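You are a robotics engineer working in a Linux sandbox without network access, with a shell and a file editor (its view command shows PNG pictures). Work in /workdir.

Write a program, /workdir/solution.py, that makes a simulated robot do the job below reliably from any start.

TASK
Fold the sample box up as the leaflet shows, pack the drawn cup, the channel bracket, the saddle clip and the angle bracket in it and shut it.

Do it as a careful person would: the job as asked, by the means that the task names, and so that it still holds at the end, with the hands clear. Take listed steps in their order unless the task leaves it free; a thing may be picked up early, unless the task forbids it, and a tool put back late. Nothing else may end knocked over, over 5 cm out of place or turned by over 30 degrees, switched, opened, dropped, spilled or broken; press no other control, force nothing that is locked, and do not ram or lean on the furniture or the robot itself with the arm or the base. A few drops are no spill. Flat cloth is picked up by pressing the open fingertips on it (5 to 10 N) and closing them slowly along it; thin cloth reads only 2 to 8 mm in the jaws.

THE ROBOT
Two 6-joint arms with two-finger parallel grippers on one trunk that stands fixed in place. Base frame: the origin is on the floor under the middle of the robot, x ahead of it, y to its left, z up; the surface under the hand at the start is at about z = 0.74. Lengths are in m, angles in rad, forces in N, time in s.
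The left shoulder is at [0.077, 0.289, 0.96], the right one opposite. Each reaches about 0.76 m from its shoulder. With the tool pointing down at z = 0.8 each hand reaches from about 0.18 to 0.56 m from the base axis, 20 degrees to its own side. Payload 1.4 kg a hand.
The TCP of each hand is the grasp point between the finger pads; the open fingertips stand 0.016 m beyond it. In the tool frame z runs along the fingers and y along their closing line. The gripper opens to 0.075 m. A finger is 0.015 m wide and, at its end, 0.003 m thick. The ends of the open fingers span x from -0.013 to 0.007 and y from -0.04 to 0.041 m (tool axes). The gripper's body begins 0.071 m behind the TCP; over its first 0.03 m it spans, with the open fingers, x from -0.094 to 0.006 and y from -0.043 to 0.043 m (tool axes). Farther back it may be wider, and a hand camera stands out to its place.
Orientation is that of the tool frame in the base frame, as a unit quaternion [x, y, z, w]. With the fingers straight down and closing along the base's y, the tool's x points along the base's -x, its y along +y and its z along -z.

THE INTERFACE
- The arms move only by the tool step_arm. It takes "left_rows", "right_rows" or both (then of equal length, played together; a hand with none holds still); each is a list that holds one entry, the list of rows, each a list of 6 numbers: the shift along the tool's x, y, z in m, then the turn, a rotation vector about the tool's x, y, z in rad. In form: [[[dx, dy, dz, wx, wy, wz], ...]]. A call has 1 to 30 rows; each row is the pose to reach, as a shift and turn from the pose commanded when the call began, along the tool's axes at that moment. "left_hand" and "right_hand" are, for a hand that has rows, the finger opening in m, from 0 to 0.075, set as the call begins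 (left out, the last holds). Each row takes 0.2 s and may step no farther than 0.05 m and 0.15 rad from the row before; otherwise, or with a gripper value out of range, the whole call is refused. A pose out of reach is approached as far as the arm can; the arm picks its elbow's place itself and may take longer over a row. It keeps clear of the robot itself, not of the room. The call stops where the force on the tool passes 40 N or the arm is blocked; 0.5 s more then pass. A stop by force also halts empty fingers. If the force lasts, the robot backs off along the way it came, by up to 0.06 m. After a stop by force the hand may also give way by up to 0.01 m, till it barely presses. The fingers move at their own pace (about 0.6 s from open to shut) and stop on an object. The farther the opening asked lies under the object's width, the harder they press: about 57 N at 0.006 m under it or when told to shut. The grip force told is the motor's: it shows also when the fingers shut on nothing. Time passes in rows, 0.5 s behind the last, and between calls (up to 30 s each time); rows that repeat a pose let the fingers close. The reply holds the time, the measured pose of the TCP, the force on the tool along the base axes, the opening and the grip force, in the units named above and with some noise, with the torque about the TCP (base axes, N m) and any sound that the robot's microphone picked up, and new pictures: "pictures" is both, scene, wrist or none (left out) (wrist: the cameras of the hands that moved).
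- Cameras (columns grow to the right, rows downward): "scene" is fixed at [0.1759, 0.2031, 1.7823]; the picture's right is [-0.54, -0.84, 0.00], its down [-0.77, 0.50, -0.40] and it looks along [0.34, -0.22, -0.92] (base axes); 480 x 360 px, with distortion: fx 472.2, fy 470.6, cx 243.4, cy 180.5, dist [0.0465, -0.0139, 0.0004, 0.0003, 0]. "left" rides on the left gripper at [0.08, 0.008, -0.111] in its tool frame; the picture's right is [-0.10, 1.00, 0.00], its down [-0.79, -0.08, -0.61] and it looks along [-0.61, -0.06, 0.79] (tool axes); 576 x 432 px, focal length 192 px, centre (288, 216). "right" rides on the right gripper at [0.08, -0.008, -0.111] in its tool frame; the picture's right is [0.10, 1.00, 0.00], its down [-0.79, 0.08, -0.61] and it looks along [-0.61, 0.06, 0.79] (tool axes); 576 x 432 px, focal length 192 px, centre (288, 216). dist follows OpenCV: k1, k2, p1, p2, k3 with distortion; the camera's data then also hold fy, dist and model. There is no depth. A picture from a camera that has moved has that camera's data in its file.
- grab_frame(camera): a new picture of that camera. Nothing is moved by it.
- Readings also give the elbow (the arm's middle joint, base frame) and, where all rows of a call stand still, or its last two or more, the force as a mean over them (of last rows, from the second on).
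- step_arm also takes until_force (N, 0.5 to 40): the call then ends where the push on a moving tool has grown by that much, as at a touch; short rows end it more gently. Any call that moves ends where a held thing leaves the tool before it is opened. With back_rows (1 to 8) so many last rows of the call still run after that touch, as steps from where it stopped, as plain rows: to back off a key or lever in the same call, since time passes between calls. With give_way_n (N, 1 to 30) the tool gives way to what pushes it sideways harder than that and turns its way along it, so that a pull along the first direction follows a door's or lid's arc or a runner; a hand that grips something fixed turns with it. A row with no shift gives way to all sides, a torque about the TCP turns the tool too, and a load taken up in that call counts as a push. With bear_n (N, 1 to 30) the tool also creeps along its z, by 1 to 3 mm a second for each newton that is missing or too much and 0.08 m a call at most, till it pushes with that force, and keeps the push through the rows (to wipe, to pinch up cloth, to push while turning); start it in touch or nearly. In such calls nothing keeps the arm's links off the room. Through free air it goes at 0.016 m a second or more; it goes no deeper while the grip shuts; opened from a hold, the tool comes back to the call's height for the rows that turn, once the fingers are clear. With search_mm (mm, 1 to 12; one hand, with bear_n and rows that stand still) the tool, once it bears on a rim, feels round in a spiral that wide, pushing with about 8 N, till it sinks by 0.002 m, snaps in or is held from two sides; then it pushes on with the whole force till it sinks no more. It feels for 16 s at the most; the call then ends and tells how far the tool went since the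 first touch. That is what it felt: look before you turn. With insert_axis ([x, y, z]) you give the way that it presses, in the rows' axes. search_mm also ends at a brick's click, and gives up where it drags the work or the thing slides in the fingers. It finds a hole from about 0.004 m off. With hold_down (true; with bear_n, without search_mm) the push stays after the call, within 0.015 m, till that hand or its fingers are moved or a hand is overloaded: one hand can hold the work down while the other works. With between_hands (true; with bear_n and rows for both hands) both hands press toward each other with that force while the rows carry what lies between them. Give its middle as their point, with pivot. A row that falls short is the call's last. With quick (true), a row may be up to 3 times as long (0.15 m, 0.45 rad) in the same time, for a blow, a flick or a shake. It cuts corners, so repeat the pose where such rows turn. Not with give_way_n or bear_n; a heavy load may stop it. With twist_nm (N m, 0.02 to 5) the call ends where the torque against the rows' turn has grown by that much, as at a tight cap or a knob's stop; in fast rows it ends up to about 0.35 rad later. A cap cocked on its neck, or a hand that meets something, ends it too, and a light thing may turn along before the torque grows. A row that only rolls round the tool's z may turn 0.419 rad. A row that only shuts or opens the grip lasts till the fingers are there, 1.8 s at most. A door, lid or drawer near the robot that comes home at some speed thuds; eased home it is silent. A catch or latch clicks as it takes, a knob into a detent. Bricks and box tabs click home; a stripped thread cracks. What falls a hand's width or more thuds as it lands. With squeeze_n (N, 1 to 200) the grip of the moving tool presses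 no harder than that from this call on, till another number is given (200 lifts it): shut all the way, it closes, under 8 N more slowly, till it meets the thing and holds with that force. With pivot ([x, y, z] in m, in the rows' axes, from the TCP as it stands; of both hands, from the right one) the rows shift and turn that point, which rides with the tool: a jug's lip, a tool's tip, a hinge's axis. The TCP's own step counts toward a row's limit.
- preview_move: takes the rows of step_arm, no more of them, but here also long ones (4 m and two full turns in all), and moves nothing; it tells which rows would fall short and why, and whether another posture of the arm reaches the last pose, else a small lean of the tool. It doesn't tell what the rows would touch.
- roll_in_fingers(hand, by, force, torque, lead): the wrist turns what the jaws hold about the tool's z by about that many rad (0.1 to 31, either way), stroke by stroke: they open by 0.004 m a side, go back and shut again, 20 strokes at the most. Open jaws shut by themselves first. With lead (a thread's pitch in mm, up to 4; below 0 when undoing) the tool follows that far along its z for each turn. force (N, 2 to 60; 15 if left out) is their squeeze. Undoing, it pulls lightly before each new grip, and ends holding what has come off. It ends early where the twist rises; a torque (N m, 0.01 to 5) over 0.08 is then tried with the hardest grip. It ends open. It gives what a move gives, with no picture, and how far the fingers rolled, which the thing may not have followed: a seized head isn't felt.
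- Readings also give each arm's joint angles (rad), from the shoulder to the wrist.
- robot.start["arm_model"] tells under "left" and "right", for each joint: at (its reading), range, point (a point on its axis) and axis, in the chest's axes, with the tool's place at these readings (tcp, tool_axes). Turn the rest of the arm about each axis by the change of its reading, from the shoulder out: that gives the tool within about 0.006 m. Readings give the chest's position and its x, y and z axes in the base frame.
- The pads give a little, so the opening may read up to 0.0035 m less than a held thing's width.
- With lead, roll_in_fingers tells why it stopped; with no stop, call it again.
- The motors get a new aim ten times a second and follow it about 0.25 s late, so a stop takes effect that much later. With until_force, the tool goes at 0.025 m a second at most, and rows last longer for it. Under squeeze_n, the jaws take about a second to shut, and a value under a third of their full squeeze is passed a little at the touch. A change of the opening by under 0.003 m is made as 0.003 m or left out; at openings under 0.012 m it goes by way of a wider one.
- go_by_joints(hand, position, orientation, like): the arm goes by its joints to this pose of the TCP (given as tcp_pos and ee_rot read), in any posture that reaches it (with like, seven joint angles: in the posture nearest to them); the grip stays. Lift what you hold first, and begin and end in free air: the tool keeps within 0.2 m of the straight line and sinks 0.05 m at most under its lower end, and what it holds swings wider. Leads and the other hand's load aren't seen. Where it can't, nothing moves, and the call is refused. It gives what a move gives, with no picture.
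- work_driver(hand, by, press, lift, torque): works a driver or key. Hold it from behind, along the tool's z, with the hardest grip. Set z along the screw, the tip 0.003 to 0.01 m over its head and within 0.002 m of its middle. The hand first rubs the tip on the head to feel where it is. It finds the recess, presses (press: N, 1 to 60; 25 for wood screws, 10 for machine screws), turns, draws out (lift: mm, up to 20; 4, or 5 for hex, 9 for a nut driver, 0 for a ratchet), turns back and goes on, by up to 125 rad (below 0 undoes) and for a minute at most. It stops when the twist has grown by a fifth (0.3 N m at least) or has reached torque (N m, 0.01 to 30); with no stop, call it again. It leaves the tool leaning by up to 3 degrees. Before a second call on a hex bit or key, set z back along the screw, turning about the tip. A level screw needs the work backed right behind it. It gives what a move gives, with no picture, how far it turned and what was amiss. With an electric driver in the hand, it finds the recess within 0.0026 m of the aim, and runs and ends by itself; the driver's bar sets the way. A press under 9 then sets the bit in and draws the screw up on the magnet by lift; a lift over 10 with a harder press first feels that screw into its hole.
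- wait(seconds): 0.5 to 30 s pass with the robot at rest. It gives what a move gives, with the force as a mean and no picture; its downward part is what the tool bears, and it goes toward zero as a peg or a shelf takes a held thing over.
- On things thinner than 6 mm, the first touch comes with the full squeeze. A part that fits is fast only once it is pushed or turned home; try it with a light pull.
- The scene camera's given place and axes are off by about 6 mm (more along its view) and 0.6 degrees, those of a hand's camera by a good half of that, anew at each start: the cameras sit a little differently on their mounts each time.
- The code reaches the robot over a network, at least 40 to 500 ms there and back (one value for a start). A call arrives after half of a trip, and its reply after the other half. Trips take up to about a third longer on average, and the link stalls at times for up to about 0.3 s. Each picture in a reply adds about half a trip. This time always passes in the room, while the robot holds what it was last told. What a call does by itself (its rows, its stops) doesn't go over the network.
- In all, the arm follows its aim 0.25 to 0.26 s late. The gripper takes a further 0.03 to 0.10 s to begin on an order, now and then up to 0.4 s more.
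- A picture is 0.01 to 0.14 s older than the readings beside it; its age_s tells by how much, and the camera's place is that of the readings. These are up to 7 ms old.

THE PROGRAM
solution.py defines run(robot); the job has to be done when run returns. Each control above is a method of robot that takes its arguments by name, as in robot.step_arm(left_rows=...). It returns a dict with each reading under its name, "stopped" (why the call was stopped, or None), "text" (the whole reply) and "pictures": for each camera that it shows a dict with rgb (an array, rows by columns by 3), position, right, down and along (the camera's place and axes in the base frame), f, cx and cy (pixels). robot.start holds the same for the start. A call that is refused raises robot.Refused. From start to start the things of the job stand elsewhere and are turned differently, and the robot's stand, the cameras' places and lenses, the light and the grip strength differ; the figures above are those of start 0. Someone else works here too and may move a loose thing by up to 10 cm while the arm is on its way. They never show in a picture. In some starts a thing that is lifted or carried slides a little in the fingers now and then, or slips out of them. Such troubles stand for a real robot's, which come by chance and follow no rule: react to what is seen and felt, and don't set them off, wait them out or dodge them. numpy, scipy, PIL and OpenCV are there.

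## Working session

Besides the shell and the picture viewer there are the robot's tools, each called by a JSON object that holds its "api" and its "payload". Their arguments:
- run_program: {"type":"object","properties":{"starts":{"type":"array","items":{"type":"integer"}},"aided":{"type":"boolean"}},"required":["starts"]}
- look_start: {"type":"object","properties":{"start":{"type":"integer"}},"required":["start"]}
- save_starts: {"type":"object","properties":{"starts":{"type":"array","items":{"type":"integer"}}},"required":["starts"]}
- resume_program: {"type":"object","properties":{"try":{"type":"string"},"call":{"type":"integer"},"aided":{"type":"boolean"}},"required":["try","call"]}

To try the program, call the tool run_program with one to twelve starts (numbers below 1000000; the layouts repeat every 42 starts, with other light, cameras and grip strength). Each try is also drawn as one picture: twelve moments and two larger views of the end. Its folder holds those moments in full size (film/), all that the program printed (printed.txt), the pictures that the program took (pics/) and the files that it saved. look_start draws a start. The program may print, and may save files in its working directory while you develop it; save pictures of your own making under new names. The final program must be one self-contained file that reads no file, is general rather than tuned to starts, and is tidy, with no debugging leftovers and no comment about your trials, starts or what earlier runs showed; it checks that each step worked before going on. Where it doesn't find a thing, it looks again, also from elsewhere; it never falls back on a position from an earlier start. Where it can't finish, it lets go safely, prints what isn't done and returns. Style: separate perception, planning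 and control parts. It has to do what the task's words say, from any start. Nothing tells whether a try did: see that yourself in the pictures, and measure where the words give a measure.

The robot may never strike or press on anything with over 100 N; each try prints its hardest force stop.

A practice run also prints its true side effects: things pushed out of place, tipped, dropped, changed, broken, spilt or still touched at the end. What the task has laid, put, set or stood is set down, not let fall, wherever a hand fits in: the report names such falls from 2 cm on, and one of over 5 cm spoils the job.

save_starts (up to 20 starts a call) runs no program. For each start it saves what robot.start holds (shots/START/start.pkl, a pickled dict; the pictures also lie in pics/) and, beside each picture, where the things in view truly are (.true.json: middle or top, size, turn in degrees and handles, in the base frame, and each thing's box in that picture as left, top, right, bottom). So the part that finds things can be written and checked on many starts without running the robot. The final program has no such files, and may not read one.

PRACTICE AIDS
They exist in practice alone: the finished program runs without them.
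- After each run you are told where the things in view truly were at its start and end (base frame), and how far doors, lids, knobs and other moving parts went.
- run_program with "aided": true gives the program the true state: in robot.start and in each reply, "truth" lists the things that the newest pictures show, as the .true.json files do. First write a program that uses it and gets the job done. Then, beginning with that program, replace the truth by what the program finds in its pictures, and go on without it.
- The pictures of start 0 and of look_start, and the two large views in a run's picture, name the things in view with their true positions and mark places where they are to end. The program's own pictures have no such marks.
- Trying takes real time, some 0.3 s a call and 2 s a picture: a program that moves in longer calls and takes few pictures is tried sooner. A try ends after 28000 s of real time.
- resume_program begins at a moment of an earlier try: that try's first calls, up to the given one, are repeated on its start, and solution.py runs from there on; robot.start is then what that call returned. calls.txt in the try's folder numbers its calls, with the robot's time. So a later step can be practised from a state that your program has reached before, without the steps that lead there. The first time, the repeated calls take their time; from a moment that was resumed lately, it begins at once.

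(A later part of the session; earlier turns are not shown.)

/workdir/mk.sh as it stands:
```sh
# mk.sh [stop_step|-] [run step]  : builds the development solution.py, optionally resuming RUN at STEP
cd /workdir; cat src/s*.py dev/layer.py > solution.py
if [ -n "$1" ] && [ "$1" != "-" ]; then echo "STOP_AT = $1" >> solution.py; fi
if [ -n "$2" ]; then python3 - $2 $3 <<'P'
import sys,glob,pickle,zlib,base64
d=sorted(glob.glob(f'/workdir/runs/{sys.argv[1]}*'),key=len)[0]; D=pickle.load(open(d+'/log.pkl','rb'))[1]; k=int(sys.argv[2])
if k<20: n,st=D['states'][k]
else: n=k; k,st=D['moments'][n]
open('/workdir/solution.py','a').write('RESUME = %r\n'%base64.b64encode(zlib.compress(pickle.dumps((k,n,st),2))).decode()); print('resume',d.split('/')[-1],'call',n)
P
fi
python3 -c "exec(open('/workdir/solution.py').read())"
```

```bash
cd /workdir && cat src/s3_view.py src/s4_boxfit.py src/s5_partfind.py src/s6_eyes.py | head -480
```

```text
# ======================================================================================== perception: pictures

CARD_TINT = np.array([0.69, 0.03])


def tints(rgb):
    """How red against blue, and how green, each pixel is, whatever its brightness."""
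    r, g, b = np.moveaxis(np.log(rgb + 8), -1, 0)
    return r - b, g - (r + b) / 2


def table_tint(pictures):
    """A camera's colour cast: the common bluish tint that has the card's tint at its known distance."""
    rgb = np.vstack([cv2.blur(picture, (3, 3))[::2, ::2].reshape(-1, 3) for picture in pictures]).astype(np.float32)
    red, green = tints(rgb[rgb.max(1) > 70])
    counts, reds, greens = np.histogram2d(red, green, (170, 30), ((-0.7, 1.0), (-0.1, 0.2)))
    counts = cv2.GaussianBlur(counts, (0, 0), 3, sigmaY=2) ** 0.5
    di, dj = np.round(CARD_TINT * 100).astype(int)
    score = counts[:62, :-dj] * (counts[di:di + 62, dj:] + 0.1)
    i, j = np.unravel_index(score.argmax(), score.shape)
    return np.array([reds[i], greens[j]]) + 0.005


def ramp(x, low, high):
    return np.clip((x - low) / (high - low), 0, 1)


def pick(image, pixels, beyond=0.0):
    """The image's values at pixel places that have any shape."""
    grid = np.clip(pixels, -9, 9999).astype(np.float32).reshape(-1, max(1, pixels.shape[-2]), 2)
    if not grid.size:
        return np.zeros(pixels.shape[:-1] + image.shape[2:])
    values = cv2.remap(image, grid, None, cv2.INTER_LINEAR, borderValue=(beyond,) * 4)
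    return values.reshape(pixels.shape[:-1] + image.shape[2:])


class View:
    """A picture with its camera's pose (eye, R) and with what each pixel seems to show."""

    def __init__(self, camera, shot, tint, joints=None, drift=None):
        self.camera, self.joints, self.drift, self.wobble = camera, joints, drift, np.zeros(6)
        self.told = np.array(shot['position'], float), np.column_stack([shot['right'], shot['down'], shot['along']])
        self.eye, self.R = self.told
        self.focal, self.centre = np.array([shot['f'], shot.get('fy', shot['f'])]), np.array([shot['cx'], shot['cy']]) - 0.5
        self.rgb = shot['rgb']
        if shot.get('dist') is not None:
            matrix = np.vstack([np.c_[np.diag(self.focal), self.centre], (0, 0, 1)])
            self.rgb = cv2.undistort(self.rgb, matrix, np.array(shot['dist'], float))
        rgb = cv2.GaussianBlur(self.rgb.astype(np.float32), (0, 0), 0.7)
        red, green = tints(cv2.GaussianBlur(rgb, (0, 0), 0.7))
        self.hue = ((red - tint[0]) / CARD_TINT[0]).astype(np.float32)
        plain = ramp(abs(green - tint[1] - CARD_TINT[1] * self.hue), 0.13, 0.07)
        self.bright = rgb.mean(2)
        self.card = (ramp(self.hue, 0.62, 0.8) * plain * ramp(self.bright, 12, 24)).astype(np.float32)
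        self.table = (ramp(self.hue, 0.3, 0.15) * plain * ramp(self.bright, 25, 45)).astype(np.float32)
        not_card = rgb[..., 2] + 8 - (rgb[..., 0] + 8) * np.exp(-tint[0] - CARD_TINT[0])
        self.layers = np.dstack([self.card, self.table, not_card, np.log(self.bright + 8)]).astype(np.float32)
        self.free, self.edge_ways = np.ones_like(self.card), None

    def mask(self, balls):
        """Marks the pixels in which the robot, given as spheres, is in the way."""
        rows, columns = self.card.shape
        rays = self.rays(np.dstack(np.meshgrid(np.arange(1.5, columns, 4), np.arange(1.5, rows, 4))))
        to_ball = balls[:, :3] - self.eye
        cosine = np.sqrt(np.maximum(1 - ((balls[:, 3] + 0.004) / np.linalg.norm(to_ball, axis=1)) ** 2, 0))
        hidden = (rays @ (to_ball / np.linalg.norm(to_ball, axis=1)[:, None]).T > cosine).any(2) | behind_shelf(self.eye, rays)
        hidden = cv2.resize(hidden.astype(np.uint8), (columns, rows), interpolation=cv2.INTER_NEAREST)
        surely_work = cv2.erode(((self.card + self.table > 0.8) & (self.bright > 50)).astype(np.uint8), np.ones((7, 7)))
        self.free = ((hidden == 0) | (surely_work == 1)).astype(np.float32)

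    def rays(self, pixels):
        flat = (pixels - self.centre) / self.focal
        rays = np.concatenate([flat, np.ones_like(flat[..., :1])], -1) @ self.R.T
        return rays / np.linalg.norm(rays, axis=-1, keepdims=True)

    def project(self, places):
        seen = (places - self.eye) @ self.R
        depth = seen[..., 2:]
        return np.where(depth > 0.02, self.centre + self.focal * seen[..., :2] / np.maximum(depth, 0.02), -999)

    def pixel_slope(self, places, normals):
        """How fast each place's pixel moves along its normal in the picture when the place moves in the room."""
        seen = (places - self.eye) @ self.R
        scaled = normals * self.focal / seen[:, 2:]
        return np.c_[scaled, -(scaled * seen[:, :2]).sum(1) / seen[:, 2]] @ self.R.T


class Calibration:
    """How the true arms and cameras differ from their readings: joint offsets, flex under weight, play, and camera mounts."""
    PARTS = {'left': slice(0, 12), 'right': slice(12, 24), 'scene': slice(24, 30), 'flex': slice(30, 36)}
    FLEX = np.array([0.0, 0.0011, 0.0034, 0.007, 0.012, 0.0])
    PLAY = np.array([0.0024, 0.0, 0.0, 0.0, 0.0, 0.0])
    SPREAD = np.r_[([0.03] * 6 + [0.003] * 3 + [0.005] * 3) * 2, [0.008] * 3, [0.01] * 3, 1e-6, 0.0006, 0.001, 0.004, 0.006, 0.001]

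    def __init__(self):
        self.values = np.zeros(36)

    def joint_error(self, hand, q, drift):
        """True angles less read ones; drift tells, from -1 to 1, which way each joint last moved."""
        flex = (self.FLEX + self.values[self.PARTS['flex']]) * Posture(hand, q).weight_torque()
        return self.values[self.PARTS[hand]][:6] + flex - self.PLAY * drift

    def place(self, view):
        """Puts the view's camera where it truly was. Returns how it shifts and turns with the values, and with the view's own wobble."""
        eye, R = view.told
        part = self.PARTS[view.camera]
        own, slope = self.values[part], np.zeros((6, 36))
        if view.camera == 'scene':
            wobble_slope = np.eye(6) * 0.3
            own = own + wobble_slope @ view.wobble
            view.eye, view.R = eye + own[:3], rotation(own[3:]) @ R
            slope[:, part] = np.eye(6)
            return slope, wobble_slope
        read = Posture(view.camera, view.joints)
        true = Posture(view.camera, view.joints + self.joint_error(view.camera, view.joints, view.drift) + view.wobble)
        view.eye = true.p + true.R @ (read.R.T @ (eye - read.p) + own[6:9])
        view.R = true.R @ rotation(own[9:]) @ read.R.T @ R
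        jacobian = true.jacobian(view.eye)
        slope[:, part] = np.c_[jacobian, np.kron(np.eye(2), true.R)]
        slope[:, self.PARTS['flex']] = jacobian * read.weight_torque()
        return slope, jacobian


# ======================================================================================== perception: box

class BoxEdges:
    """The box's outline as a view should show it, each point with the best edge that the picture has within reach (pixels)."""

    def __init__(self, view, box, reach, panels=None):
        turns, shifts = box.frames
        keep = np.arange(len(EDGE_PANEL)) if panels is None else np.flatnonzero(panels[EDGE_PANEL])
        turn = turns[EDGE_PANEL[keep]]
        middle = np.einsum('nij,nj->ni', turn, EDGE_PLACE[keep]) + shifts[EDGE_PANEL[keep]]
        shown = pick(view.free, view.project(middle)) > 0.99
        keep, turn, middle = keep[shown], turn[shown], middle[shown]
        outward, sight = np.einsum('nij,nj->ni', turn, EDGE_OUTWARD[keep]), view.eye - middle
        distance = np.linalg.norm(sight, axis=1)
        rim_shown = (sight * outward).sum(1) > 0
        lift = turn[:, :, 2] * (np.sign((sight * turn[:, :, 2]).sum(1)) * np.where(rim_shown, -CARD, CARD) / 2)[:, None]
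        place, along = middle + lift, np.cross(turn[:, :, 2], outward)
        across = np.cross(along, sight)
        across *= (np.sign((across * (lift + 0.01 * outward)).sum(1)) / np.linalg.norm(across, axis=1))[:, None]
        probes = np.vstack([place + offset * across for offset in (-0.0006, 0.0015, 0.005)])
        depth, which = (a.reshape(3, -1) for a in box.first_hit(view.eye, probes - view.eye))
        on_table = (which[1:] < 0).all(0)
        seen = (which[0] == EDGE_PANEL[keep]) & ((depth[1] - 1) * distance > 0.008) & (on_table | (which[1:] >= 0).all(0))
        dark_rim = EDGE_CUT[keep] & ((sight * outward).sum(1) > 0.3 * distance)

        self.place, self.panel, self.on_table = place[seen], EDGE_PANEL[keep][seen], on_table[seen]
        self.pixel = view.project(self.place)
        tangent = view.project(self.place + 0.001 * along[seen]) - self.pixel
        length = np.linalg.norm(tangent, axis=1) + 1e-9
        tangent /= length[:, None]
        self.normal = tangent[:, ::-1] * (1, -1)
        self.normal *= np.sign(((view.project(self.place + 0.001 * across[seen]) - self.pixel) * self.normal).sum(1))[:, None]
        self.offset, self.strength, known = self.search(view, tangent, dark_rim[seen], int(reach))
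        self.weight = np.minimum(length, 1) * known * np.where(self.on_table, 1, 0.6)

    def search(self, view, tangent, dark_rim, reach):
        steps = np.arange(-reach - 6, reach + 7)
        line = self.pixel[:, None] + self.normal[:, None] * steps[:, None]
        card, table, not_card, light = np.moveaxis(sum(pick(view.layers, line + k * tangent[:, None]) for k in (-2, 0, 2)) / 3, -1, 0)
        free = pick(view.free, line)

        def at(values, shift):
            return values[:, 6 + shift:values.shape[1] - 6 + shift]

        card_within = np.maximum(at(card, -2), at(card, -5)) * (1 - at(table, -3))
        silhouette = (at(not_card, 1) - at(not_card, -1)) / (0.5 * np.maximum(at(not_card, 3), 0) + 12) * card_within * (1 - at(card, 3))
        step = at(light, 1) - at(light, -1)
        shading = np.where(dark_rim[:, None], step / 0.3, abs(step) / 0.15) * at(card, 3) * (1 - at(table, -2))
        strength = np.maximum(np.where(self.on_table[:, None], silhouette, shading), 0) * at(free, 3) * at(free, -3)
        best = (strength * np.exp(-0.5 * (steps[6:-6] / reach) ** 2))[:, 1:-1].argmax(1) + 1
        before, peak, after = (strength[np.arange(len(best)), best + k] for k in (-1, 0, 1))
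        offset = best - reach + np.clip(0.5 * (before - after) / np.minimum(before - 2 * peak + after, -1e-6), -1, 1)
        lit = (light[:, reach + 9:reach + 12].max(1) > np.log(36)) | ~self.on_table
        return offset, np.minimum(peak, 1), (free[:, reach + 3:reach + 10].min(1) > 0.99) & lit

    def agreement(self, blur):
        return ramp(self.strength, 0.15, 0.6) * np.exp(-0.5 * (self.offset / blur) ** 2)


def box_score(views, box, blur=2.0):
    """Grows with each outline point that the pictures bear out, to within blur (pixels), and falls with each that they do not."""
    edges = [BoxEdges(view, box, 2.4 * blur) for view in views]
    return sum(e.weight @ (e.agreement(blur) - 0.4) for e in edges)


def box_quality(views, box, panels=None):
    """The share of the outline in sight that the pictures bear out, and how much of it is in sight."""
    edges = [BoxEdges(view, box, 4, panels) for view in views]
    amount = sum(e.weight.sum() for e in edges)
    return sum(e.weight @ e.agreement(1.8) for e in edges) / (amount + 1), amount


def search_box(views, box, radius, yaws):
    """The place within radius, and the yaw, at which most of the box's card falls on card in the pictures."""
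    cell = 0.004
    faces = (box.faces() - box.middle) @ rz(box.yaw)
    levels = np.round(faces[:, 2] / 0.02).astype(int)
    span, reach = int(np.hypot(*faces[:, :2].T).max() / cell) + 2, int(radius / cell)
    offsets = np.arange(-span - reach, span + reach + 1) * cell
    grid = box.middle + np.stack([*np.meshgrid(offsets, offsets, indexing='ij'), np.zeros((len(offsets),) * 2)], -1)
    maps = {level: sum(pick((2 * view.card - 1) * view.free * ramp(view.bright + 40 * view.card, 30, 50), view.project(grid + 0.02 * level * UP))
                       for view in views).astype(np.float32) for level in np.unique(levels)}
    best = (-np.inf, box)
    for yaw in yaws:
        cells = np.round((faces @ rz(yaw).T)[:, :2] / cell).astype(int) + span
        score = 0
        for level, evidence in maps.items():
            stamp = np.zeros((2 * span + 1,) * 2, np.float32)
            np.add.at(stamp, tuple(cells[levels == level].T), 1)
            score = score + cv2.matchTemplate(evidence, cv2.blur(stamp, (3, 3)), cv2.TM_CCORR)
        if score.max() > best[0]:
            shift = (np.array(np.unravel_index(score.argmax(), score.shape)) - reach) * cell
            best = (score.max(), box.changed(box.middle[:2] + shift, yaw))
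    return best[1]


def fit_box(views, box, calibration, reaches, shift=0.005, folds=None, wobble=0.004, panels=None, calibrate=False):
    """Least squares on the outline for the box's pose and folds, each view's wobble and, if asked, the calibration.

    shift (m), folds ({panel: degrees}) and wobble (rad; None leaves it as it is) tell how far each is expected to be off.
    """
    names = [panel.name for panel in PANELS]
    spread = np.r_[shift, shift, shift / 0.15, [rad((folds or {}).get(name, 1.0 if box.folds[name] else 0.3)) for name in names],
                   Calibration.SPREAD * (1 if calibrate else 1e-4), np.full(6 * len(views), wobble or 1e-6)]
    first = 3 + len(names)
    change = np.r_[np.zeros(first), calibration.values * calibrate, np.concatenate([view.wobble * bool(wobble) for view in views])]
    for reach in reaches:
        turns, shifts = box.frames
        axes = np.array([turn @ panel.axis for panel, turn in zip(PANELS, turns)]) * box.mirror
        pivots = np.array([turn @ panel.pivot for panel, turn in zip(PANELS, turns)]) + shifts
        blocks = []
        for i, view in enumerate(views):
            by_calibration, by_wobble = calibration.place(view)
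            edges = BoxEdges(view, box, reach, panels)
            good = (edges.strength > 0.25) & (edges.weight > 0)
            place = edges.place[good]
            slope = view.pixel_slope(place, edges.normal[good])
            by_camera = -np.c_[slope, np.cross(place - view.eye, slope)]
            by_folds = (np.cross(axes, place[:, None] - pivots) * slope[:, None]).sum(2) * CARRIED.T[edges.panel[good]]
            rows = np.c_[slope[:, :2], np.cross(place - box.middle, slope)[:, 2], by_folds, by_camera @ by_calibration, by_camera @ by_wobble]
            columns = np.r_[:first + 36, first + 36 + 6 * i + np.arange(6)]
            blocks.append((rows, columns, edges.offset[good], (edges.weight * edges.strength)[good]))
        step = np.zeros(len(spread))
        for scale in np.array([0.6, 0.4, 0.25, 0.2]) * reach:
            normal, right = np.diag(spread ** -2), -change / spread ** 2
            for rows, columns, offset, weight in blocks:
                weighted = rows.T * (weight / (1 + ((offset - rows @ step[columns]) / scale) ** 2) / max(1.0, scale) ** 2)
                normal[np.ix_(columns, columns)] += weighted @ rows
                right[columns] += weighted @ offset
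            step = np.linalg.solve(normal, right)
        change += step
        box = box.changed(box.middle[:2] + step[:2], box.yaw + step[2],
                          {name: box.folds[name] + np.degrees(turn) for name, turn in zip(names, step[3:first]) if box.folds[name] or name in (folds or {})})
        calibration.values += step[first:first + 36] * calibrate
        for view, wobbled in zip(views, step[first + 36:].reshape(-1, 6)):
            view.wobble = view.wobble + wobbled
            calibration.place(view)
    return box


def search_folds(views, box, calibration, ranges):
    """Tries all combinations of the given folds, refines the best few and keeps the one that fits best, in doubt the expected one.

    ranges: {panels that fold alike: angles}.
    """
    loose = {name: 6.0 for names in ranges for name in names}

    def unlike(one, other):
        return sum(abs(one.folds[name] - other.folds[name]) for name in loose)

    def merit(guess, blur):
        return box_score(views, guess, blur) - min(unlike(guess, box) / 30, 1.5)

    guesses = [box.changed(folds={name: angle for names, angle in zip(ranges, angles) for name in names}) for angles in itertools.product(*ranges.values())]
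    best = []
    for guess in sorted(guesses, key=lambda guess: -merit(guess, 4.0)):
        if len(best) < 4 * len(ranges) and all(unlike(guess, other) > 6 * len(loose) for other in best):
            best.append(guess)
    fits = [fit_box(views, guess, calibration, (8, 5, 3), shift=0.002, folds=loose, wobble=None) for guess in [*best, box]]
    return max(fits, key=lambda fit: merit(fit, 2.0))


def track_box(views, box, calibration, searches):
    """Follows the box from where it was last seen: its pose by the panels that stayed, then the folds that are searched for, then all."""
    loose = {name: 6.0 for ranges in searches for names in ranges for name in names}
    folds = {name: 3.0 for name in NUMBER if box.folds[name]}
    for view in views:
        view.wobble = np.zeros(6)
    box = fit_box(views, box, calibration, (10, 6, 4), folds=folds, wobble=0.002, panels=~CARRIED[[NUMBER[name] for name in loose]].any(0))
    for ranges in searches:
        box = search_folds(views, box, calibration, ranges)
    return fit_box(views, box, calibration, (5, 4, 3, 3), shift=0.003, folds={**folds, **loose}, wobble=0.003)
# ======================================================================================== perception: table and parts

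CELL = 0.004
SQUARE = np.array([(i, j, 0) for i in (-1, 0, 1) for j in (-1, 0, 1)])
GRID = np.stack([*np.meshgrid(np.arange(0.1, 1.0, CELL), np.arange(-0.8, 0.8, CELL), indexing='ij'), np.full((225, 400), TABLE)], -1)


def disc(radius):
    size = 2 * int(radius / CELL) + 1
    return cv2.getStructuringElement(cv2.MORPH_ELLIPSE, (size, size))


def from_above(views, layer, height=0.0):
    """A layer of the views, laid on the table's grid and averaged with the sharper views first; and how sharply each cell is seen."""
    total, weights = 0.0, 1e-6
    for view in views:
        pixels, sight = view.project(GRID + height * UP), view.eye - GRID
        distance = np.linalg.norm(sight, axis=2)
        weight = pick(view.free, pixels) * np.minimum((view.focal[0] * CELL / distance) ** 2 * (sight[..., 2] / distance) ** 2, 6)
        total, weights = total + weight * pick(layer(view), pixels), weights + weight
    return (total / weights).astype(np.float32), weights


def best_border(distance, evidence):
    """The distance beyond which the evidence sums highest, and that sum."""
    bins = np.arange(-1, 1, CELL)
    beyond = np.cumsum(np.histogram(distance, bins, weights=evidence)[0][::-1])[::-1]
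    return bins[beyond.argmax()], beyond.max()


class Table:
    """The table's near and side edges, and spheres that cover what stands tall on it."""

    def __init__(self, views, box):
        blue, sharpness = from_above(views, lambda view: view.table)
        top = np.minimum(blue + from_above(views, lambda view: view.card)[0], 1)
        evidence = (2 * top - 1) * (sharpness > 0.1)
        ahead = (GRID[..., 0] < 0.55) & (abs(GRID[..., 1]) < 0.5)
        borders = {yaw: best_border(GRID[ahead] @ heading(yaw), evidence[ahead]) for yaw in rad(np.arange(-25, 25, 0.5))}
        yaw = max(borders, key=lambda yaw: borders[yaw][1])
        self.normals = np.array([heading(yaw + turn) for turn in (0, np.pi / 2, -np.pi / 2)])
        strip = abs(GRID @ self.normals[0] - borders[yaw][0] - 0.15) < 0.15
        self.limits = np.array([borders[yaw][0]] + [best_border(GRID[strip] @ normal, evidence[strip])[0] for normal in self.normals[1:]])

        blank = box.first_hit(UP * 9, (GRID - UP * 9).reshape(-1, 3))[1].reshape(blue.shape) >= 0
        covered = (blue < 0.5) & (sharpness > 0.1) & (self.inset(GRID) > 0.02) & ~blank
        covered &= cv2.dilate(cv2.erode(covered.astype(np.uint8), disc(0.04)), disc(0.07)) == 1
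        tops = (GRID + np.minimum(1.3 * CELL * np.cumsum(covered, 0), 0.22)[..., None] * UP)[::4, ::6][covered[::4, ::6]]
        self.tall = np.c_[np.vstack([tops, (2, 0, 0)]), np.full(len(tops) + 1, 0.01)]
        self.open = (cv2.dilate(covered.astype(np.uint8), disc(0.01)) == 0) & (self.inset(GRID) > 0.008) & (from_shoulder(GRID) < 0.76)

    def inset(self, places):
        """How far places lie within the table's edges."""
        return (places @ self.normals.T - self.limits).min(-1)


def metal(view):
    """How much each pixel differs from table and card: by its colour, or by its brightness against its surroundings."""
    light = view.layers[..., 3]
    around = cv2.medianBlur((light * 40).astype(np.uint8), 41) / 40
    return np.maximum(ramp(view.hue, 0.1, 0.3), ramp(abs(light - around), 0.2, 0.4)).astype(np.float32) * (1 - view.card)


def likely_places(views, table, near=None, radius=0.0):
    """Places on the table at which something small stands out, the clearest first."""
    strange, sharpness = from_above(views, metal, PART_HEIGHT / 3)
    known = ((sharpness > 0.15) & table.open).astype(np.float32)
    inner, outer = (cv2.blur(strange * known, (size, size)) / (cv2.blur(known, (size, size)) + 0.05) for size in (9, 25))
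    score = cv2.GaussianBlur(inner - 1.2 * outer, (0, 0), 1) * known * cv2.erode(table.open.astype(np.uint8), disc(0.008))
    if near is not None:
        score *= np.linalg.norm((GRID - near)[..., :2], axis=2) < radius
    peaks = (score > 0.12) & (score == cv2.dilate(score, disc(0.024)))
    return list(GRID[peaks][np.argsort(-score[peaks])][:10])


def edge_ways(view):
    """For each pixel how clearly an edge runs there, as the doubled angle of its normal; then the brightness."""
    light = view.layers[..., 3]
    gx, gy = (cv2.Sobel(light, cv2.CV_32F, *order, scale=0.125) for order in ((1, 0), (0, 1)))
    xx, yy, xy = (cv2.GaussianBlur(product, (0, 0), 0.8) for product in (gx * gx, gy * gy, gx * gy))
    energy = xx + yy + max(0.0006, 3 * float(np.median((xx + yy)[view.table + view.card > 0.5])))
    return np.dstack([(xx - yy) / energy * view.free, 2 * xy / energy * view.free, light])


def part_scores(views, shape, places, yaw):
    """How well a shape at this yaw fits the views at each of some places that lie close together, from 0 to 1."""
    turn, total, count = rz(yaw), 0.0, 1e-6
    for view in views:
        eye = (view.eye - places.mean(0)) @ turn
        seen = shape.in_sight(shape.edge, eye)
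        points = places[:, None] + shape.edge[seen] @ turn.T
        middle = points[len(points) // 2]
        tangent = view.project(middle + 0.001 * shape.along[seen] @ turn.T) - view.project(middle)
        weight, double = np.minimum(np.linalg.norm(tangent, axis=1), 1.2), 2 * np.arctan2(tangent[:, 1], tangent[:, 0])
        ways = pick(view.edge_ways, view.project(points))
        total = total - (ways[..., 0] * np.cos(double) + ways[..., 1] * np.sin(double)) @ weight
        count += weight.sum()
        for hole in shape.holes[shape.in_sight(shape.holes[:, :3], eye)]:
            ring = turn @ hole[:3] + np.array([np.zeros(3)] + [heading(a) * (hole[3] + 0.0025) for a in np.arange(6) * np.pi / 3])
            light = pick(view.edge_ways, view.project(places[:, None] + ring))[..., 2]
            total = total + 8 * weight.mean() * ramp(np.median(light[:, 1:], axis=1) - light[:, 0], 0.1, 0.5)
            count += 8 * weight.mean()
    return total / count


def match_part(views, name, place):
    """The pose near a place in which the named part fits the sharpest views best."""
    def sharpness(view):
        sight = view.eye - place
        return pick(view.free, view.project(place + SQUARE * 0.025)).mean() ** 3 * view.focal[0] * sight[2] / (sight @ sight)

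    views = sorted(views, key=sharpness)[-3:]
    views = [view for view in views if sharpness(view) >= 0.5 * sharpness(views[-1])]
    for view in views:
        if view.edge_ways is None:
            view.edge_ways = edge_ways(view)
    part, yaws = Part(name, place, 0, 0), np.arange(0, SHAPES[name].period, rad(7.5))
    for step, count in ((0.0018, 8), (0.0007, 3)):
        places = part.middle + step * np.array([(i, j, 0) for i in range(-count, count + 1) for j in range(-count, count + 1)])
        scores = np.array([part_scores(views, part.shape, places, yaw) for yaw in yaws])
        i, j = np.unravel_index(scores.argmax(), scores.shape)
        part = Part(name, places[j], yaws[i], scores[i, j])
        yaws = part.yaw + rad(np.arange(-4.5, 5, 1.5))
    return part


def find_parts(views, names, places, least=0.4):
    """Shares out the places among the named parts, the best fit first."""
    found = {}
    for part in sorted((match_part(views, name, place) for name in names for place in places), key=lambda part: -part.match):
        apart = all(np.linalg.norm(part.middle - other.middle) > 0.024 for other in found.values())
        if part.match > least and apart and part.name not in found:
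            found[part.name] = part
    return found


# ======================================================================================== perception: taking pictures

class Eyes:
    """Takes pictures and gives them as views, placed by the calibration and with the robot masked out."""

    def __init__(self, rig):
        self.rig = rig
        self.samples = {camera: [shot['rgb']] for camera, shot in rig.reading['pictures'].items()}
        self.tints = {}

    def view(self, camera):
        self.rig.steady()
        shot = self.rig.call('grab_frame', camera=camera)['pictures'][camera]
        if camera in self.samples:
            self.samples[camera].append(shot['rgb'])
            self.tints[camera] = table_tint(self.samples[camera])
            if len(self.samples[camera]) > 3:
                del self.samples[camera]
        arms = self.rig.arms
        view = View(camera, shot, self.tints[camera], *((arms[camera].joints, arms[camera].drift) if camera in arms else ()))
        self.rig.calibration.place(view)
        view.mask(np.vstack([arm.balls()[:-len(CAMERA_BALLS) if hand == camera else None] for hand, arm in arms.items()]))
        return view


def register(view, box, calibration):
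    """Finds the wobble with which a view from a badly known camera shows the flat blank where it lies. Tells whether it fits."""
    seen = search_box([view], box, 0.08, box.yaw + rad(np.arange(-12, 13, 3)))
    turn = box.yaw - seen.yaw
    shift = box.middle + rz(turn) @ (view.eye - seen.middle) - view.eye
    by_wobble = calibration.place(view)[1] * np.array([1, 1, 1, 0.2, 0.2, 0.2])[:, None]
    view.wobble = np.linalg.solve(by_wobble.T @ by_wobble + 1e-4 * np.eye(6), by_wobble.T @ np.r_[shift, 0, 0, 0.2 * turn])
    fit_box([view], box, calibration, (20, 14, 9, 5, 3, 3), shift=1e-4, wobble=0.04)
    quality, amount = box_quality([view], box)
    return quality > 0.7 and amount > 40
```

```bash
cd /workdir && cat dev/layer.py; cat tmp/lg.py; cat tmp/st.py
```

```text
# ---------------------------------------------------------------- development layer
import pickle, base64, traceback, time, zlib
np.set_printoptions(precision=3, suppress=True, linewidth=200)
TRUTH, DUMP, NOTES, LOG, COUNT = {}, {}, [], [], {'scene': 0, 'left': 0, 'right': 0}
RESUME = None; STEP = [0]; CLOCK = [0]; CALL0 = [0]; STOP_AT = None; JOB = [None]
def note(*a):
    NOTES.append(f"[{len(LOG) + CALL0[0]} t{CLOCK[0]:.0f}] " + ' '.join(f'{x:.3g}' if isinstance(x, float) else str(x) for x in a))
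_print = print
def print(*a): note('PRINT', *a); _print(*a)
def absorb(r):
    CLOCK[0] = r.get('clock', CLOCK[0])
    for t in r.get('truth') or []: TRUTH[t['name']] = dict(t, call=len(LOG))
class Recorder:
    def __init__(s, robot): s._r = robot; s.start = robot.start; s.Refused = robot.Refused; absorb(robot.start)
    def __getattr__(s, name):
        f = getattr(s._r, name)
        def call(**kw):
            try: r = f(**kw)
            except s.Refused as e: note('REFUSED', name, str(e)[:200]); raise
            small = {k: v for k, v in r.items() if k != 'pictures'}
            small['pictures'] = {c: {k: v for k, v in p.items() if k != 'rgb'} for c, p in (r.get('pictures') or {}).items()}
            for c in small['pictures']: COUNT[c] += 1; small['pictures'][c]['index'] = COUNT[c]
            if JOB[0]: small['arms'] = {a.hand: (a.goal, a.point, a.joint_error(a.joints)) for a in JOB[0].arms}
            LOG.append((name, kw, small)); absorb(r)
            for l in r['text'].split('\n'):
                if l != 'taken' and (not l.startswith(('left', 'right', 'chest', 'clock', 'stops so', 'truth')) or 'reach' in l or 'short' in l): note('   >', l[:170])
            return r
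        return call
_view = Eyes.view
def view(self, camera):
    v = _view(self, camera); v.index = COUNT[camera]; DUMP.setdefault('views', {})[camera, v.index] = (len(LOG), v.joints, self.tints[camera], {h: (a.balls().astype('f4')) for h, a in self.rig.arms.items()}, v.drift); SEEN.append((camera, v.index)); return v
Eyes.view = view; SEEN = []
def plain(o):
    if isinstance(o, dict): return {k: plain(v) for k, v in o.items() if k not in ('frames', 'shape', 'rig')}
    if isinstance(o, (list, tuple)): return type(o)(plain(v) for v in o)
    if hasattr(o, '__dict__'): return {'__class__': type(o).__name__, **plain(o.__dict__)}
    return o
def true_name(n, mirror):
    n = {'front': 'front wall', 'rim': 'wall top', 'inner': 'inner wall', 'back': 'back wall', 'flap': 'lid flap'}.get(n, n).replace('wing', 'lid wing')
    return 'sample box ' + n.replace('near', 'left' if mirror > 0 else 'right').replace('far', 'right' if mirror > 0 else 'left')
def true_pose():
    T = TRUTH.get('sample box')
    return (np.array(T['centre']), wrap(rad(T['yaw']), np.pi), T['tilt']) if T else None
def gauge():
    return DUMP.get('gauge')
def from_truth(p):
    c, yaw, g = gauge(); return g + rz(yaw) @ ((np.array(p) - c) * [1, 1, 0])
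TOLD = {}
_look = Job.look
def look(self, arm, *searches):
    n0 = len(SEEN); before = self.box; t0 = time.process_time(); QUAL.clear()
    try: return _look(self, arm, *searches)
    finally:
        b = self.box; loose = {n for r in searches for ns in r for n in ns}; out = []
        for n, a in b.folds.items():
            t = TRUTH.get(true_name(n, b.mirror), {}); tv = t.get('now') if t.get('call', -99) >= len(LOG) - 3 else None
            if n in loose or abs(a - TOLD.get(n, 0)) > 4 or (tv is not None and abs(tv - a) > 5):
                out.append(''.join(w[0] for w in n.split()) + (n[1] if ' ' not in n else '') + f'={a:.0f}' + (f'({tv:.0f})' if tv is not None else '')); TOLD[n] = a
        e = ''
        if true_pose() and gauge():
            p, yaw, tilt = true_pose(); d = (b.middle - from_truth(p)) * 1000; e = f"err {d[0]:.0f},{d[1]:.0f},{np.degrees(wrap(b.yaw - yaw - gauge()[1], np.pi)):.0f}" + (f' TILT{tilt}' if tilt else '')
        note('look', ','.join(f'{c[0]}{i}' for c, i in SEEN[n0:]), 'q' + '/'.join(f'{q:.2f}:{a:.0f}' for q, a in QUAL), f'at {b.middle[0] * 1000:.0f},{b.middle[1] * 1000:.0f},{np.degrees(b.yaw):.0f}', e, f'w{abs(arm.wobble).max() * 1000:.0f}', *out)
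        DUMP.setdefault('looks', []).append((len(LOG), SEEN[n0:], plain(before), searches, plain(b)))
        DUMP.setdefault('moments', {})[len(LOG) + CALL0[0]] = (STEP[0], state(self))
Job.look = look; QUAL = []
_bq = box_quality
def box_quality(*a): r = _bq(*a); QUAL.append(r); return r
_np = Job.note_parts
def note_parts(self, views, near=None):
    r = _np(self, views, near); note('parts', ','.join(f'{v.camera[0]}{v.index}' for v in views), *[part_note(self.room.parts[n]) for n in r])
    if STEP[0]: DUMP.setdefault('moments', {})[len(LOG) + CALL0[0]] = (STEP[0], state(self))
    DUMP.setdefault('partlooks', []).append((len(LOG), [(v.camera, v.index) for v in views], near, plain(self.box))); return r
Job.note_parts = note_parts
def part_note(P):
    t = TRUTH.get(P.name); s = f"{P.name[:3]} {P.match:.2f} {P.middle[0] * 1000:.0f},{P.middle[1] * 1000:.0f}"
    if t and gauge(): s += f" ({np.linalg.norm((P.middle - from_truth(t['centre']))[:2]) * 1000:.0f}mm {np.degrees(wrap(P.yaw - rad(t['yaw']) - gauge()[1], P.shape.period)):.0f}d" + (f" TILT{t['tilt']}" if t.get('tilt') else '') + ')'
    return s
_survey = Job.survey
def survey(self):
    _survey(self); b = self.box
    if true_pose(): p, yaw, _ = true_pose(); DUMP['gauge'] = (p, wrap(b.yaw - yaw, np.pi), b.middle)
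    DUMP['cal'] = self.calibration.values.copy(); DUMP['table'] = plain(self.room.table); DUMP['box0'] = plain(b)
    note('survey', 'mirror', b.mirror, f'at {b.middle[0] * 1000:.0f},{b.middle[1] * 1000:.0f},{np.degrees(b.yaw):.0f}', 'edge', self.room.table.limits[0], 'leaflet', self.room.table.tall[:, 0].min(), *[part_note(P) for P in self.room.parts.values()])
Job.survey = survey
def traced(name, obj=None):
    f = getattr(obj, name) if obj else globals()[name]
    def g(*a, **k):
        note(name, *[round(x) if isinstance(x, float) else x for x in a if isinstance(x, (int, float, str))], *[f"{x.arm.hand[0]} {x.part.name[:3]} w{x.width * 1000:.0f} tilt{np.degrees(np.arccos(-x.axes[2, 2])):.0f}" for x in a if isinstance(x, Grip)])
        r = f(*a, **k)
        if name == 'stroke': NOTES[-1] += f' -> {r}'
        if name == 'take': note('   took', r, round(a[0].arm.opening * 1000, 1))
        return r
    setattr(obj, name, g) if obj else globals().__setitem__(name, g)
for n in 'drag slide stroke push_over turn_ear roll_over press_rim lift_by_wing sweep ease_back straddle tuck_in take set_down'.split(): traced(n)
traced('begin', FrontLift); traced('crease_rim', FrontLift); traced('let_go', Job); traced('locate', Job); traced('search_parts', Job)
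BIAS = [0, 0, 0]
_tuck = tuck_in
def tuck_in(arm, backing, box):
    real = tuck_pose
    globals()['tuck_pose'] = lambda b, *a, **k: (lambda r: (r[0] + b.way(*BIAS) / 1000, *r[1:]))(real(b, *a, **k))
    try: _tuck(arm, backing, box)
    finally: globals()['tuck_pose'] = real
def state(job):
    return dict(cal=job.calibration.values.copy(), arms={a.hand: plain(a.__dict__) for a in job.arms}, reading={k: v for k, v in job.rig.reading.items() if k not in ('pictures', 'truth')}, clicks=job.rig.clicks,
                tints=dict(job.eyes.tints), room=plain(job.room), holds=dict(job.holds), standing=set(job.standing), gauge=gauge())
def restore(job, st):
    job.calibration.values[:] = st['cal']; job.rig.reading = dict(st['reading']); job.rig.clicks = st['clicks']; job.eyes.tints = st['tints']; job.eyes.samples = {}; job.holds = st['holds']; job.standing = st.get('standing') or {n for n, a in st['room']['box']['folds'].items() if a > 58}; DUMP['gauge'] = st['gauge']
    for a in job.arms: a.__dict__.update(st['arms'][a.hand])
    r = st['room']; b = r['box']; job.room.box = Box(b['middle'], b['yaw'], b['mirror'], b['folds']); t = Table.__new__(Table); t.__dict__.update({k: v for k, v in r['table'].items() if k != '__class__'}); job.room.table = t
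    job.room.parts = {n: Part(n, p['middle'], p['yaw'], p['match']) for n, p in r['parts'].items()}
    DUMP['cal'] = st['cal']; DUMP['table'] = r['table']
TRIES = {}; MAX_TRIES = 2
class Enough(BaseException): pass
_attempt = Job.attempt
def attempt(self, title, step):
    k = [t for t, _ in self.steps()].index(title)
    if RESUME and k < RESUME[0]: return True
    DUMP.setdefault('states', {})[k] = (len(LOG) + CALL0[0], state(self))
    if k == STOP_AT: raise Enough
    note(f'=== {k}', title); STEP[0] = k
    def counted():
        TRIES[k] = TRIES.get(k, 0) + 1
        if TRIES[k] > MAX_TRIES: raise Enough
        step()
    return _attempt(self, title, counted)
Job.attempt = attempt
def run(robot):
    global RESUME
    t0 = time.process_time()
    try:
        rec = Recorder(robot)
        if RESUME:
            RESUME = pickle.loads(zlib.decompress(base64.b64decode(RESUME))); CALL0[0] = RESUME[1]; rec.start = {**RESUME[2]['reading'], 'pictures': {}}
        job = JOB[0] = Job(rec)
        if RESUME: restore(job, RESUME[2])
        job.work()
    except Enough: pass
    except Exception: note(traceback.format_exc()); _print(traceback.format_exc()[-300:])
    finally:
        note('cpu', round(time.process_time() - t0))
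        open('notes.txt', 'w').write('\n'.join(NOTES) + '\n'); pickle.dump((LOG, plain(DUMP)), open('log.pkl', 'wb'))
import sys
exec(open('/workdir/dev/off.py').read())
r=Run(sys.argv[1]); notes=open(r.dir+'/notes.txt').read().split('\n'); c0=int(notes[0][1:].split()[0]) if 'survey' not in notes[0] and 'find the' not in notes[0] else 0
hand={'r':'right','l':'left'}[sys.argv[2]]; a,b=int(sys.argv[3]),int(sys.argv[4]); names=[{'fw':'front wall','wt':'wall top','iw':'inner wall','ls':'left side','rs':'right side','lfe':'left front ear','rfe':'right front ear','lbe':'left back ear','rbe':'right back ear','bw':'back wall','fl':'lid flap','lw':'left lid wing','rw':'right lid wing'}.get(n,n) for n in sys.argv[5:]]
lk=[l for l in r.dump['looks'] if l[0]+c0<=a]; box=mkbox(lk[-1][4]); T={}
for i,(n,kw,rep) in enumerate(r.log):
    for t in rep.get('truth') or []: T[t['name']]=t
    if not a<=i+c0+1<=b or hand+'_joint angles' not in rep: continue
    P={}
    for h in SIDE:
        goal,point,err=rep['arms'][h]; q=np.delete(rep[h+'_joint angles'],2); P[h]=Posture(h,q+err)
    goal,point,err=rep['arms'][hand]; p=P[hand].p+P[hand].R@point
    gap=balls_apart(*[P[h].balls(rep[h+'_finger_gap']) for h in SIDE])
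    I=lambda v: ','.join(str(int(round(x))) for x in v)
    print(i+c0+1,n[:1]+str(len(kw.get(hand+'_rows',[[]])[0])),'G',I(box.local(goal[0])),'at',I(box.local(p)),'F',I(goal[2]@box.axes),'ft',I(np.array(rep[hand+'_ft_force'])@box.axes),'g%.0f'%(rep[hand+'_finger_gap']*1000),*(['rot',I(np.degrees(turn_between(goal[1],P[hand].R))),'ap%.0f'%(gap*1000),'sl%.2f'%joints_for(hand,P[hand].p,P[hand].R)[1]] if os.environ.get('X') else []),rep.get('stopped') and 'STOP' or '|',I([T['sample box '+n]['now'] for n in names]))
exec(open('/workdir/dev/off.py').read())
for f in sorted(glob.glob('/workdir/src/s9a*.py')): exec(open(f).read())
for name in sys.argv[1:]:
    r=Run(name); notes=open(r.dir+'/notes.txt').read().split('\n'); c0=int(notes[0][1:].split()[0]); looks=r.dump['looks']; print('==',name); last=None; line=''
    for l in notes:
        m=re.match(r'\[(\d+) t\d+\] stroke (\d+) (\d+) (-?\d+)( -> (\w+))?',l)
        if not m: continue
        a=int(m[1])-c0; box=mkbox([k for k in looks if k[0]<=a][-1][4])
        i=next(i for i in range(a,a+14) if r.log[i][1].get('squeeze_n')==12); h='left' if 'left_rows' in r.log[i][1] else 'right'
        def st(i):
            rep=r.log[i][2]; goal,point,err=rep['arms'][h]; P=Posture(h,np.delete(rep[h+'_joint angles'],2)+err); return rep[h+'_finger_gap']*1000,P,goal,point
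        g0,P,goal,point=st(i-1); cr=min(Crease.SITES,key=lambda n:np.linalg.norm(Crease(box,n).at(-17)-goal[0])); c=Crease(box,cr)
        tilt=lambda P: np.degrees(np.arcsin(P.R[:,2]@c.outward))
        if cr!=last: print(line); line=f'{cr:10s}'; last=cr
        T={}
        for _,_,rep in r.log[:i+2]:
            for t in rep.get('truth') or []: T[t['name']]=t
        n={'inner':'inner wall','flap':'lid flap'}.get(cr,cr).replace('wing','lid wing').replace('near','left' if box.mirror>0 else 'right').replace('far','right' if box.mirror>0 else 'left')
        line+=f" [{m[2]},{m[4]}: t{tilt(P):.1f} r{(P.p+P.R@point-c.origin)@c.outward*1000:.0f} {g0:.0f}>{st(i)[0]:.0f}>{st(i+1)[0]:.0f} f{T['sample box '+n]['now']:.0f}]"
    print(line)
```

```bash
cd /workdir && sh mk.sh && echo "MAX_TRIES=3" >> solution.py && cp -r src tmp/src_run064
```

```text
(no output)
```

{"api": "run_program", "payload": {"starts": [2,13,21,26,16,4,7,11,18,23,31,41], "aided": true}}

```text
start 2: the program ran to its end; ended at 1751 s after 980 calls; force stops 0; side effects: none; picture: runs/064_start2/film.png
truly, at the start (base frame, m): sample box middle [0.429, 0.057, 0.741], turned -13.0 degrees; drawn cup middle [0.417, -0.284, 0.749], turned 143.0 degrees; sample box inside top [0.429, 0.059, 0.743], turned -13.0 degrees; channel bracket middle [0.587, -0.12, 0.749], turned -112.0 degrees; saddle clip middle [0.307, 0.404, 0.749], turned 146.0 degrees; angle bracket middle [0.569, 0.498, 0.749], turned 109.0 degrees; sample box left back ear middle [0.344, 0.187, 0.741], turned to 0.0 degrees (shut 90.0, open 0.0); sample box left lid wing middle [0.379, 0.288, 0.741], turned to 0.0 degrees (shut 90.0, open 0.0); sample box left front ear middle [0.295, -0.021, 0.741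], turned to -0.0 degrees (shut 90.0, open 0.0); sample box left side middle [0.32, 0.083, 0.741], turned to 0.0 degrees (shut 90.0, open 0.0); sample box back wall middle [0.454, 0.162, 0.741], turned to -0.0 degrees (shut 90.0, open 0.0); sample box lid middle [0.477, 0.261, 0.741], turned to 0.0 degrees (shut 90.0, open 0.0); sample box inner wall middle [0.391, -0.103, 0.741], turned to -0.0 degrees (shut 90.0, open 0.0); sample box wall top middle [0.398, -0.075, 0.741], turned to -0.0 degrees (shut 90.0, open 0.0); sample box front wall middle [0.404, -0.047, 0.741], turned to -0.0 degrees (shut 90.0, open 0.0); sample box lid flap middle [0.499, 0.356, 0.741], turned to 0.0 degrees (shut 90.0, open 0.0)
truly, at the end (base frame, m): sample box middle [0.392, -0.027, 0.741], turned 2.0 degrees; channel bracket middle [0.359, -0.053, 0.752], turned -53.0 degrees; sample box wall top middle [0.395, -0.105, 0.792], turned to 92.1 degrees (shut 90.0, open 0.0); sample box front wall middle [0.395, -0.108, 0.767], turned to 89.4 degrees (shut 90.0, open 0.0); sample box inner wall middle [0.395, -0.101, 0.767], turned to 87.1 degrees (shut 90.0, open 0.0); sample box lid flap middle [0.394, -0.098, 0.765], turned to 88.1 degrees (shut 90.0, open 0.0); sample box left back ear middle [0.331, 0.05, 0.767], turned to 89.8 degrees (shut 90.0, open 0.0); sample box back wall middle [0.389, 0.055, 0.767], turned to 90.3 degrees (shut 90.0, open 0.0); sample box left side middle [0.305, -0.03, 0.767], turned to 89.5 degrees (shut 90.0, open 0.0); sample box left lid wing middle [0.31, -0.027, 0.769], turned to 89.7 degrees (shut 90.0, open 0.0); sample box lid middle [0.392, -0.022, 0.789], turned to 92.2 degrees (shut 90.0, open 0.0)
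truly, parts that move: sample box left back ear turns from 90 (shut) to 0 (open) degrees: 0 at the start, -12.1 to 160.7 on the way, 89.8 at the end; sample box left lid wing turns from 90 (shut) to 0 (open) degrees: 0 at the start, 0 to 170.1 on the way, 89.7 at the end; sample box left front ear turns from 90 (shut) to 0 (open) degrees: -0 at the start, -12.1 to 150.9 on the way, 89.6 at the end; sample box left side turns from 90 (shut) to 0 (open) degrees: 0 at the start, 0 to 140.4 on the way, 89.5 at the end; sample box back wall turns from 90 (shut) to 0 (open) degrees: -0 at the start, -0.9 to 90.6 on the way, 90.3 at the end; sample box lid turns from 90 (shut) to 0 (open) degrees: 0 at the start, -0.9 to 92.2 on the way, 92.2 at the end; sample box inner wall turns from 90 (shut) to 0 (open) degrees: -0 at the start, -0 to 113.2 on the way, 87.1 at the end; sample box wall top turns from 90 (shut) to 0 (open) degrees: -0 at the start, -0.2 to 97 on the way, 92.1 at the end
Trying to fold up the sides: stopped in row 15 (right hand): the arm was blocked; the commanded pose is now the measured one
Trying to fold the wings and the flap: stopped in row 15 (left hand): the arm was blocked (hand on something outside); the commanded pose is now the measured one
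The box is folded, packed and shut.

start 13: the program ran to its end; ended at 1657 s after 886 calls; force stops 0; side effects: none; picture: runs/064_start13/film.png
truly, at the start (base frame, m): sample box middle [0.506, 0.025, 0.741], turned 133.0 degrees; drawn cup middle [0.427, -0.311, 0.749], turned -153.0 degrees; sample box inside top [0.505, 0.023, 0.743], turned 133.0 degrees; channel bracket middle [0.599, -0.311, 0.749], turned -137.0 degrees; saddle clip middle [0.401, 0.219, 0.749], turned 162.0 degrees; angle bracket middle [0.516, 0.359, 0.749], turned 76.0 degrees; sample box right back ear middle [0.351, 0.033, 0.741], turned to 0.0 degrees (shut 90.0, open 0.0); sample box right side middle [0.429, 0.106, 0.741], turned to 0.0 degrees (shut 90.0, open 0.0); sample box right lid wing middle [0.281, -0.046, 0.741], turned to 0.0 degrees (shut 90.0, open 0.0); sample box right front ear middle [0.508, 0.18, 0.741], turned to -0.0 degrees (shut 90.0, open 0.0); sample box back wall middle [0.428, -0.049, 0.741], turned to -0.0 degrees (shut 90.0, open 0.0); sample box lid flap middle [0.282, -0.185, 0.741], turned to 0.0 degrees (shut 90.0, open 0.0); sample box lid middle [0.353, -0.118, 0.741], turned to -0.0 degrees (shut 90.0, open 0.0); sample box front wall middle [0.584, 0.098, 0.741], turned to -0.0 degrees (shut 90.0, open 0.0); sample box left lid wing middle [0.42, -0.195, 0.741], turned to 0.0 degrees (shut 90.0, open 0.0); sample box wall top middle [0.605, 0.118, 0.741], turned to -0.0 degrees (shut 90.0, open 0.0)
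truly, at the end (base frame, m): sample box middle [0.39, 0.028, 0.741], turned -179.0 degrees; sample box inside top [0.39, 0.026, 0.743], turned -179.0 degrees; sample box wall top middle [0.388, 0.106, 0.792], turned to 90.8 degrees (shut 90.0, open 0.0); sample box front wall middle [0.388, 0.11, 0.767], turned to 89.4 degrees (shut 90.0, open 0.0); sample box inner wall middle [0.388, 0.103, 0.767], turned to 88.4 degrees (shut 90.0, open 0.0); sample box lid flap middle [0.388, 0.099, 0.765], turned to 88.1 degrees (shut 90.0, open 0.0); sample box right back ear middle [0.333, -0.052, 0.767], turned to 89.8 degrees (shut 90.0, open 0.0); sample box back wall middle [0.391, -0.054, 0.767], turned to 90.3 degrees (shut 90.0, open 0.0); sample box right side middle [0.303, 0.026, 0.767], turned to 89.5 degrees (shut 90.0, open 0.0); sample box right lid wing middle [0.308, 0.024, 0.769], turned to 90.4 degrees (shut 90.0, open 0.0); sample box lid middle [0.39, 0.023, 0.789], turned to 92.2 degrees (shut 90.0, open 0.0)
truly, parts that move: sample box right back ear turns from 90 (shut) to 0 (open) degrees: 0 at the start, -6.4 to 161.4 on the way, 89.8 at the end; sample box right side turns from 90 (shut) to 0 (open) degrees: 0 at the start, 0 to 137.7 on the way, 89.5 at the end; sample box right lid wing turns from 90 (shut) to 0 (open) degrees: 0 at the start, 0 to 170.1 on the way, 90.4 at the end; sample box right front ear turns from 90 (shut) to 0 (open) degrees: -0 at the start, -6.5 to 151.3 on the way, 89.6 at the end; sample box back wall turns from 90 (shut) to 0 (open) degrees: -0 at the start, -1.1 to 90.6 on the way, 90.3 at the end; sample box lid flap turns from 90 (shut) to 0 (open) degrees: 0 at the start, 0 to 113.5 on the way, 88.1 at the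 end; sample box lid turns from 90 (shut) to 0 (open) degrees: -0 at the start, -1.2 to 92.2 on the way, 92.2 at the end; sample box front wall turns from 90 (shut) to 0 (open) degrees: -0 at the start, -0.2 to 92.6 on the way, 89.4 at the end
Trying to fold up the sides: stopped in row 15 (left hand): the arm was blocked; the commanded pose is now the measured one
Trying to fold the wings and the flap: stopped in row 15 (right hand): the arm was blocked (hand on something outside); the commanded pose is now the measured one
The box is folded, packed and shut.

start 21: the program ran to its end; ended at 2042 s after 973 calls; force stops 0; side effects: none; picture: runs/064_start21/film.png
truly, at the start (base frame, m): sample box middle [0.318, -0.004, 0.741], turned 14.0 degrees; drawn cup middle [0.397, -0.306, 0.749], turned -85.0 degrees; sample box inside top [0.318, -0.002, 0.743], turned 14.0 degrees; channel bracket middle [0.307, -0.263, 0.749], turned -3.0 degrees; saddle clip middle [0.276, 0.425, 0.749], turned 88.0 degrees; angle bracket middle [0.195, 0.457, 0.749], turned 139.0 degrees; sample box left side middle [0.209, -0.031, 0.741], turned to 0.0 degrees (shut 90.0, open 0.0); sample box front wall middle [0.344, -0.108, 0.741], turned to -0.0 degrees (shut 90.0, open 0.0); sample box left front ear middle [0.236, -0.135, 0.741], turned to -0.0 degrees (shut 90.0, open 0.0); sample box wall top middle [0.352, -0.136, 0.741], turned to -0.0 degrees (shut 90.0, open 0.0); sample box inner wall middle [0.359, -0.163, 0.741], turned to -0.0 degrees (shut 90.0, open 0.0); sample box back wall middle [0.291, 0.1, 0.741], turned to -0.0 degrees (shut 90.0, open 0.0); sample box left back ear middle [0.183, 0.072, 0.741], turned to 0.0 degrees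 (shut 90.0, open 0.0); sample box right side middle [0.427, 0.024, 0.741], turned to 0.0 degrees (shut 90.0, open 0.0); sample box right front ear middle [0.453, -0.08, 0.741], turned to -0.0 degrees (shut 90.0, open 0.0); sample box lid middle [0.266, 0.199, 0.741], turned to 0.0 degrees (shut 90.0, open 0.0)
truly, at the end (base frame, m): sample box middle [0.385, -0.01, 0.741], turned 4.0 degrees; channel bracket middle [0.351, -0.036, 0.752], turned -32.0 degrees; sample box wall top middle [0.39, -0.088, 0.792], turned to 92.4 degrees (shut 90.0, open 0.0); sample box front wall middle [0.39, -0.091, 0.767], turned to 89.5 degrees (shut 90.0, open 0.0); sample box inner wall middle [0.39, -0.084, 0.767], turned to 86.8 degrees (shut 90.0, open 0.0); sample box lid flap middle [0.389, -0.08, 0.769], turned to 86.3 degrees (shut 90.0, open 0.0); sample box left back ear middle [0.321, 0.065, 0.767], turned to 90.0 degrees (shut 90.0, open 0.0); sample box back wall middle [0.379, 0.073, 0.767], turned to 87.6 degrees (shut 90.0, open 0.0); sample box left side middle [0.298, -0.015, 0.767], turned to 89.5 degrees (shut 90.0, open 0.0); sample box left lid wing middle [0.303, -0.011, 0.771], turned to 90.6 degrees (shut 90.0, open 0.0); sample box lid middle [0.384, -0.002, 0.791], turned to 93.4 degrees (shut 90.0, open 0.0)
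truly, parts that move: sample box left side turns from 90 (shut) to 0 (open) degrees: 0 at the start, 0 to 141 on the way, 89.5 at the end; sample box front wall turns from 90 (shut) to 0 (open) degrees: -0 at the start, -0.2 to 92.7 on the way, 89.5 at the end; sample box left front ear turns from 90 (shut) to 0 (open) degrees: -0 at the start, -13.4 to 151.7 on the way, 89.6 at the end; sample box wall top turns from 90 (shut) to 0 (open) degrees: -0 at the start, -0.1 to 97.5 on the way, 92.4 at the end; sample box inner wall turns from 90 (shut) to 0 (open) degrees: -0 at the start, -0 to 111.5 on the way, 86.8 at the end; sample box back wall turns from 90 (shut) to 0 (open) degrees: -0 at the start, -0.7 to 90.6 on the way, 87.6 at the end; sample box left back ear turns from 90 (shut) to 0 (open) degrees: 0 at the start, -13.4 to 160.9 on the way, 90 at the end; sample box right side turns from 90 (shut) to 0 (open) degrees: 0 at the start, 0 to 140 on the way, 89.5 at the end
Trying to fold up the sides: stopped in row 15 (right hand): the arm was blocked; the commanded pose is now the measured one
Trying to fold the wings and the flap: stopped in row 15 (left hand): the arm was blocked (hand on something outside); the commanded pose is now the measured one
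Trying to raise the back wall: the back wall does not stay raised
The box is folded, packed and shut.

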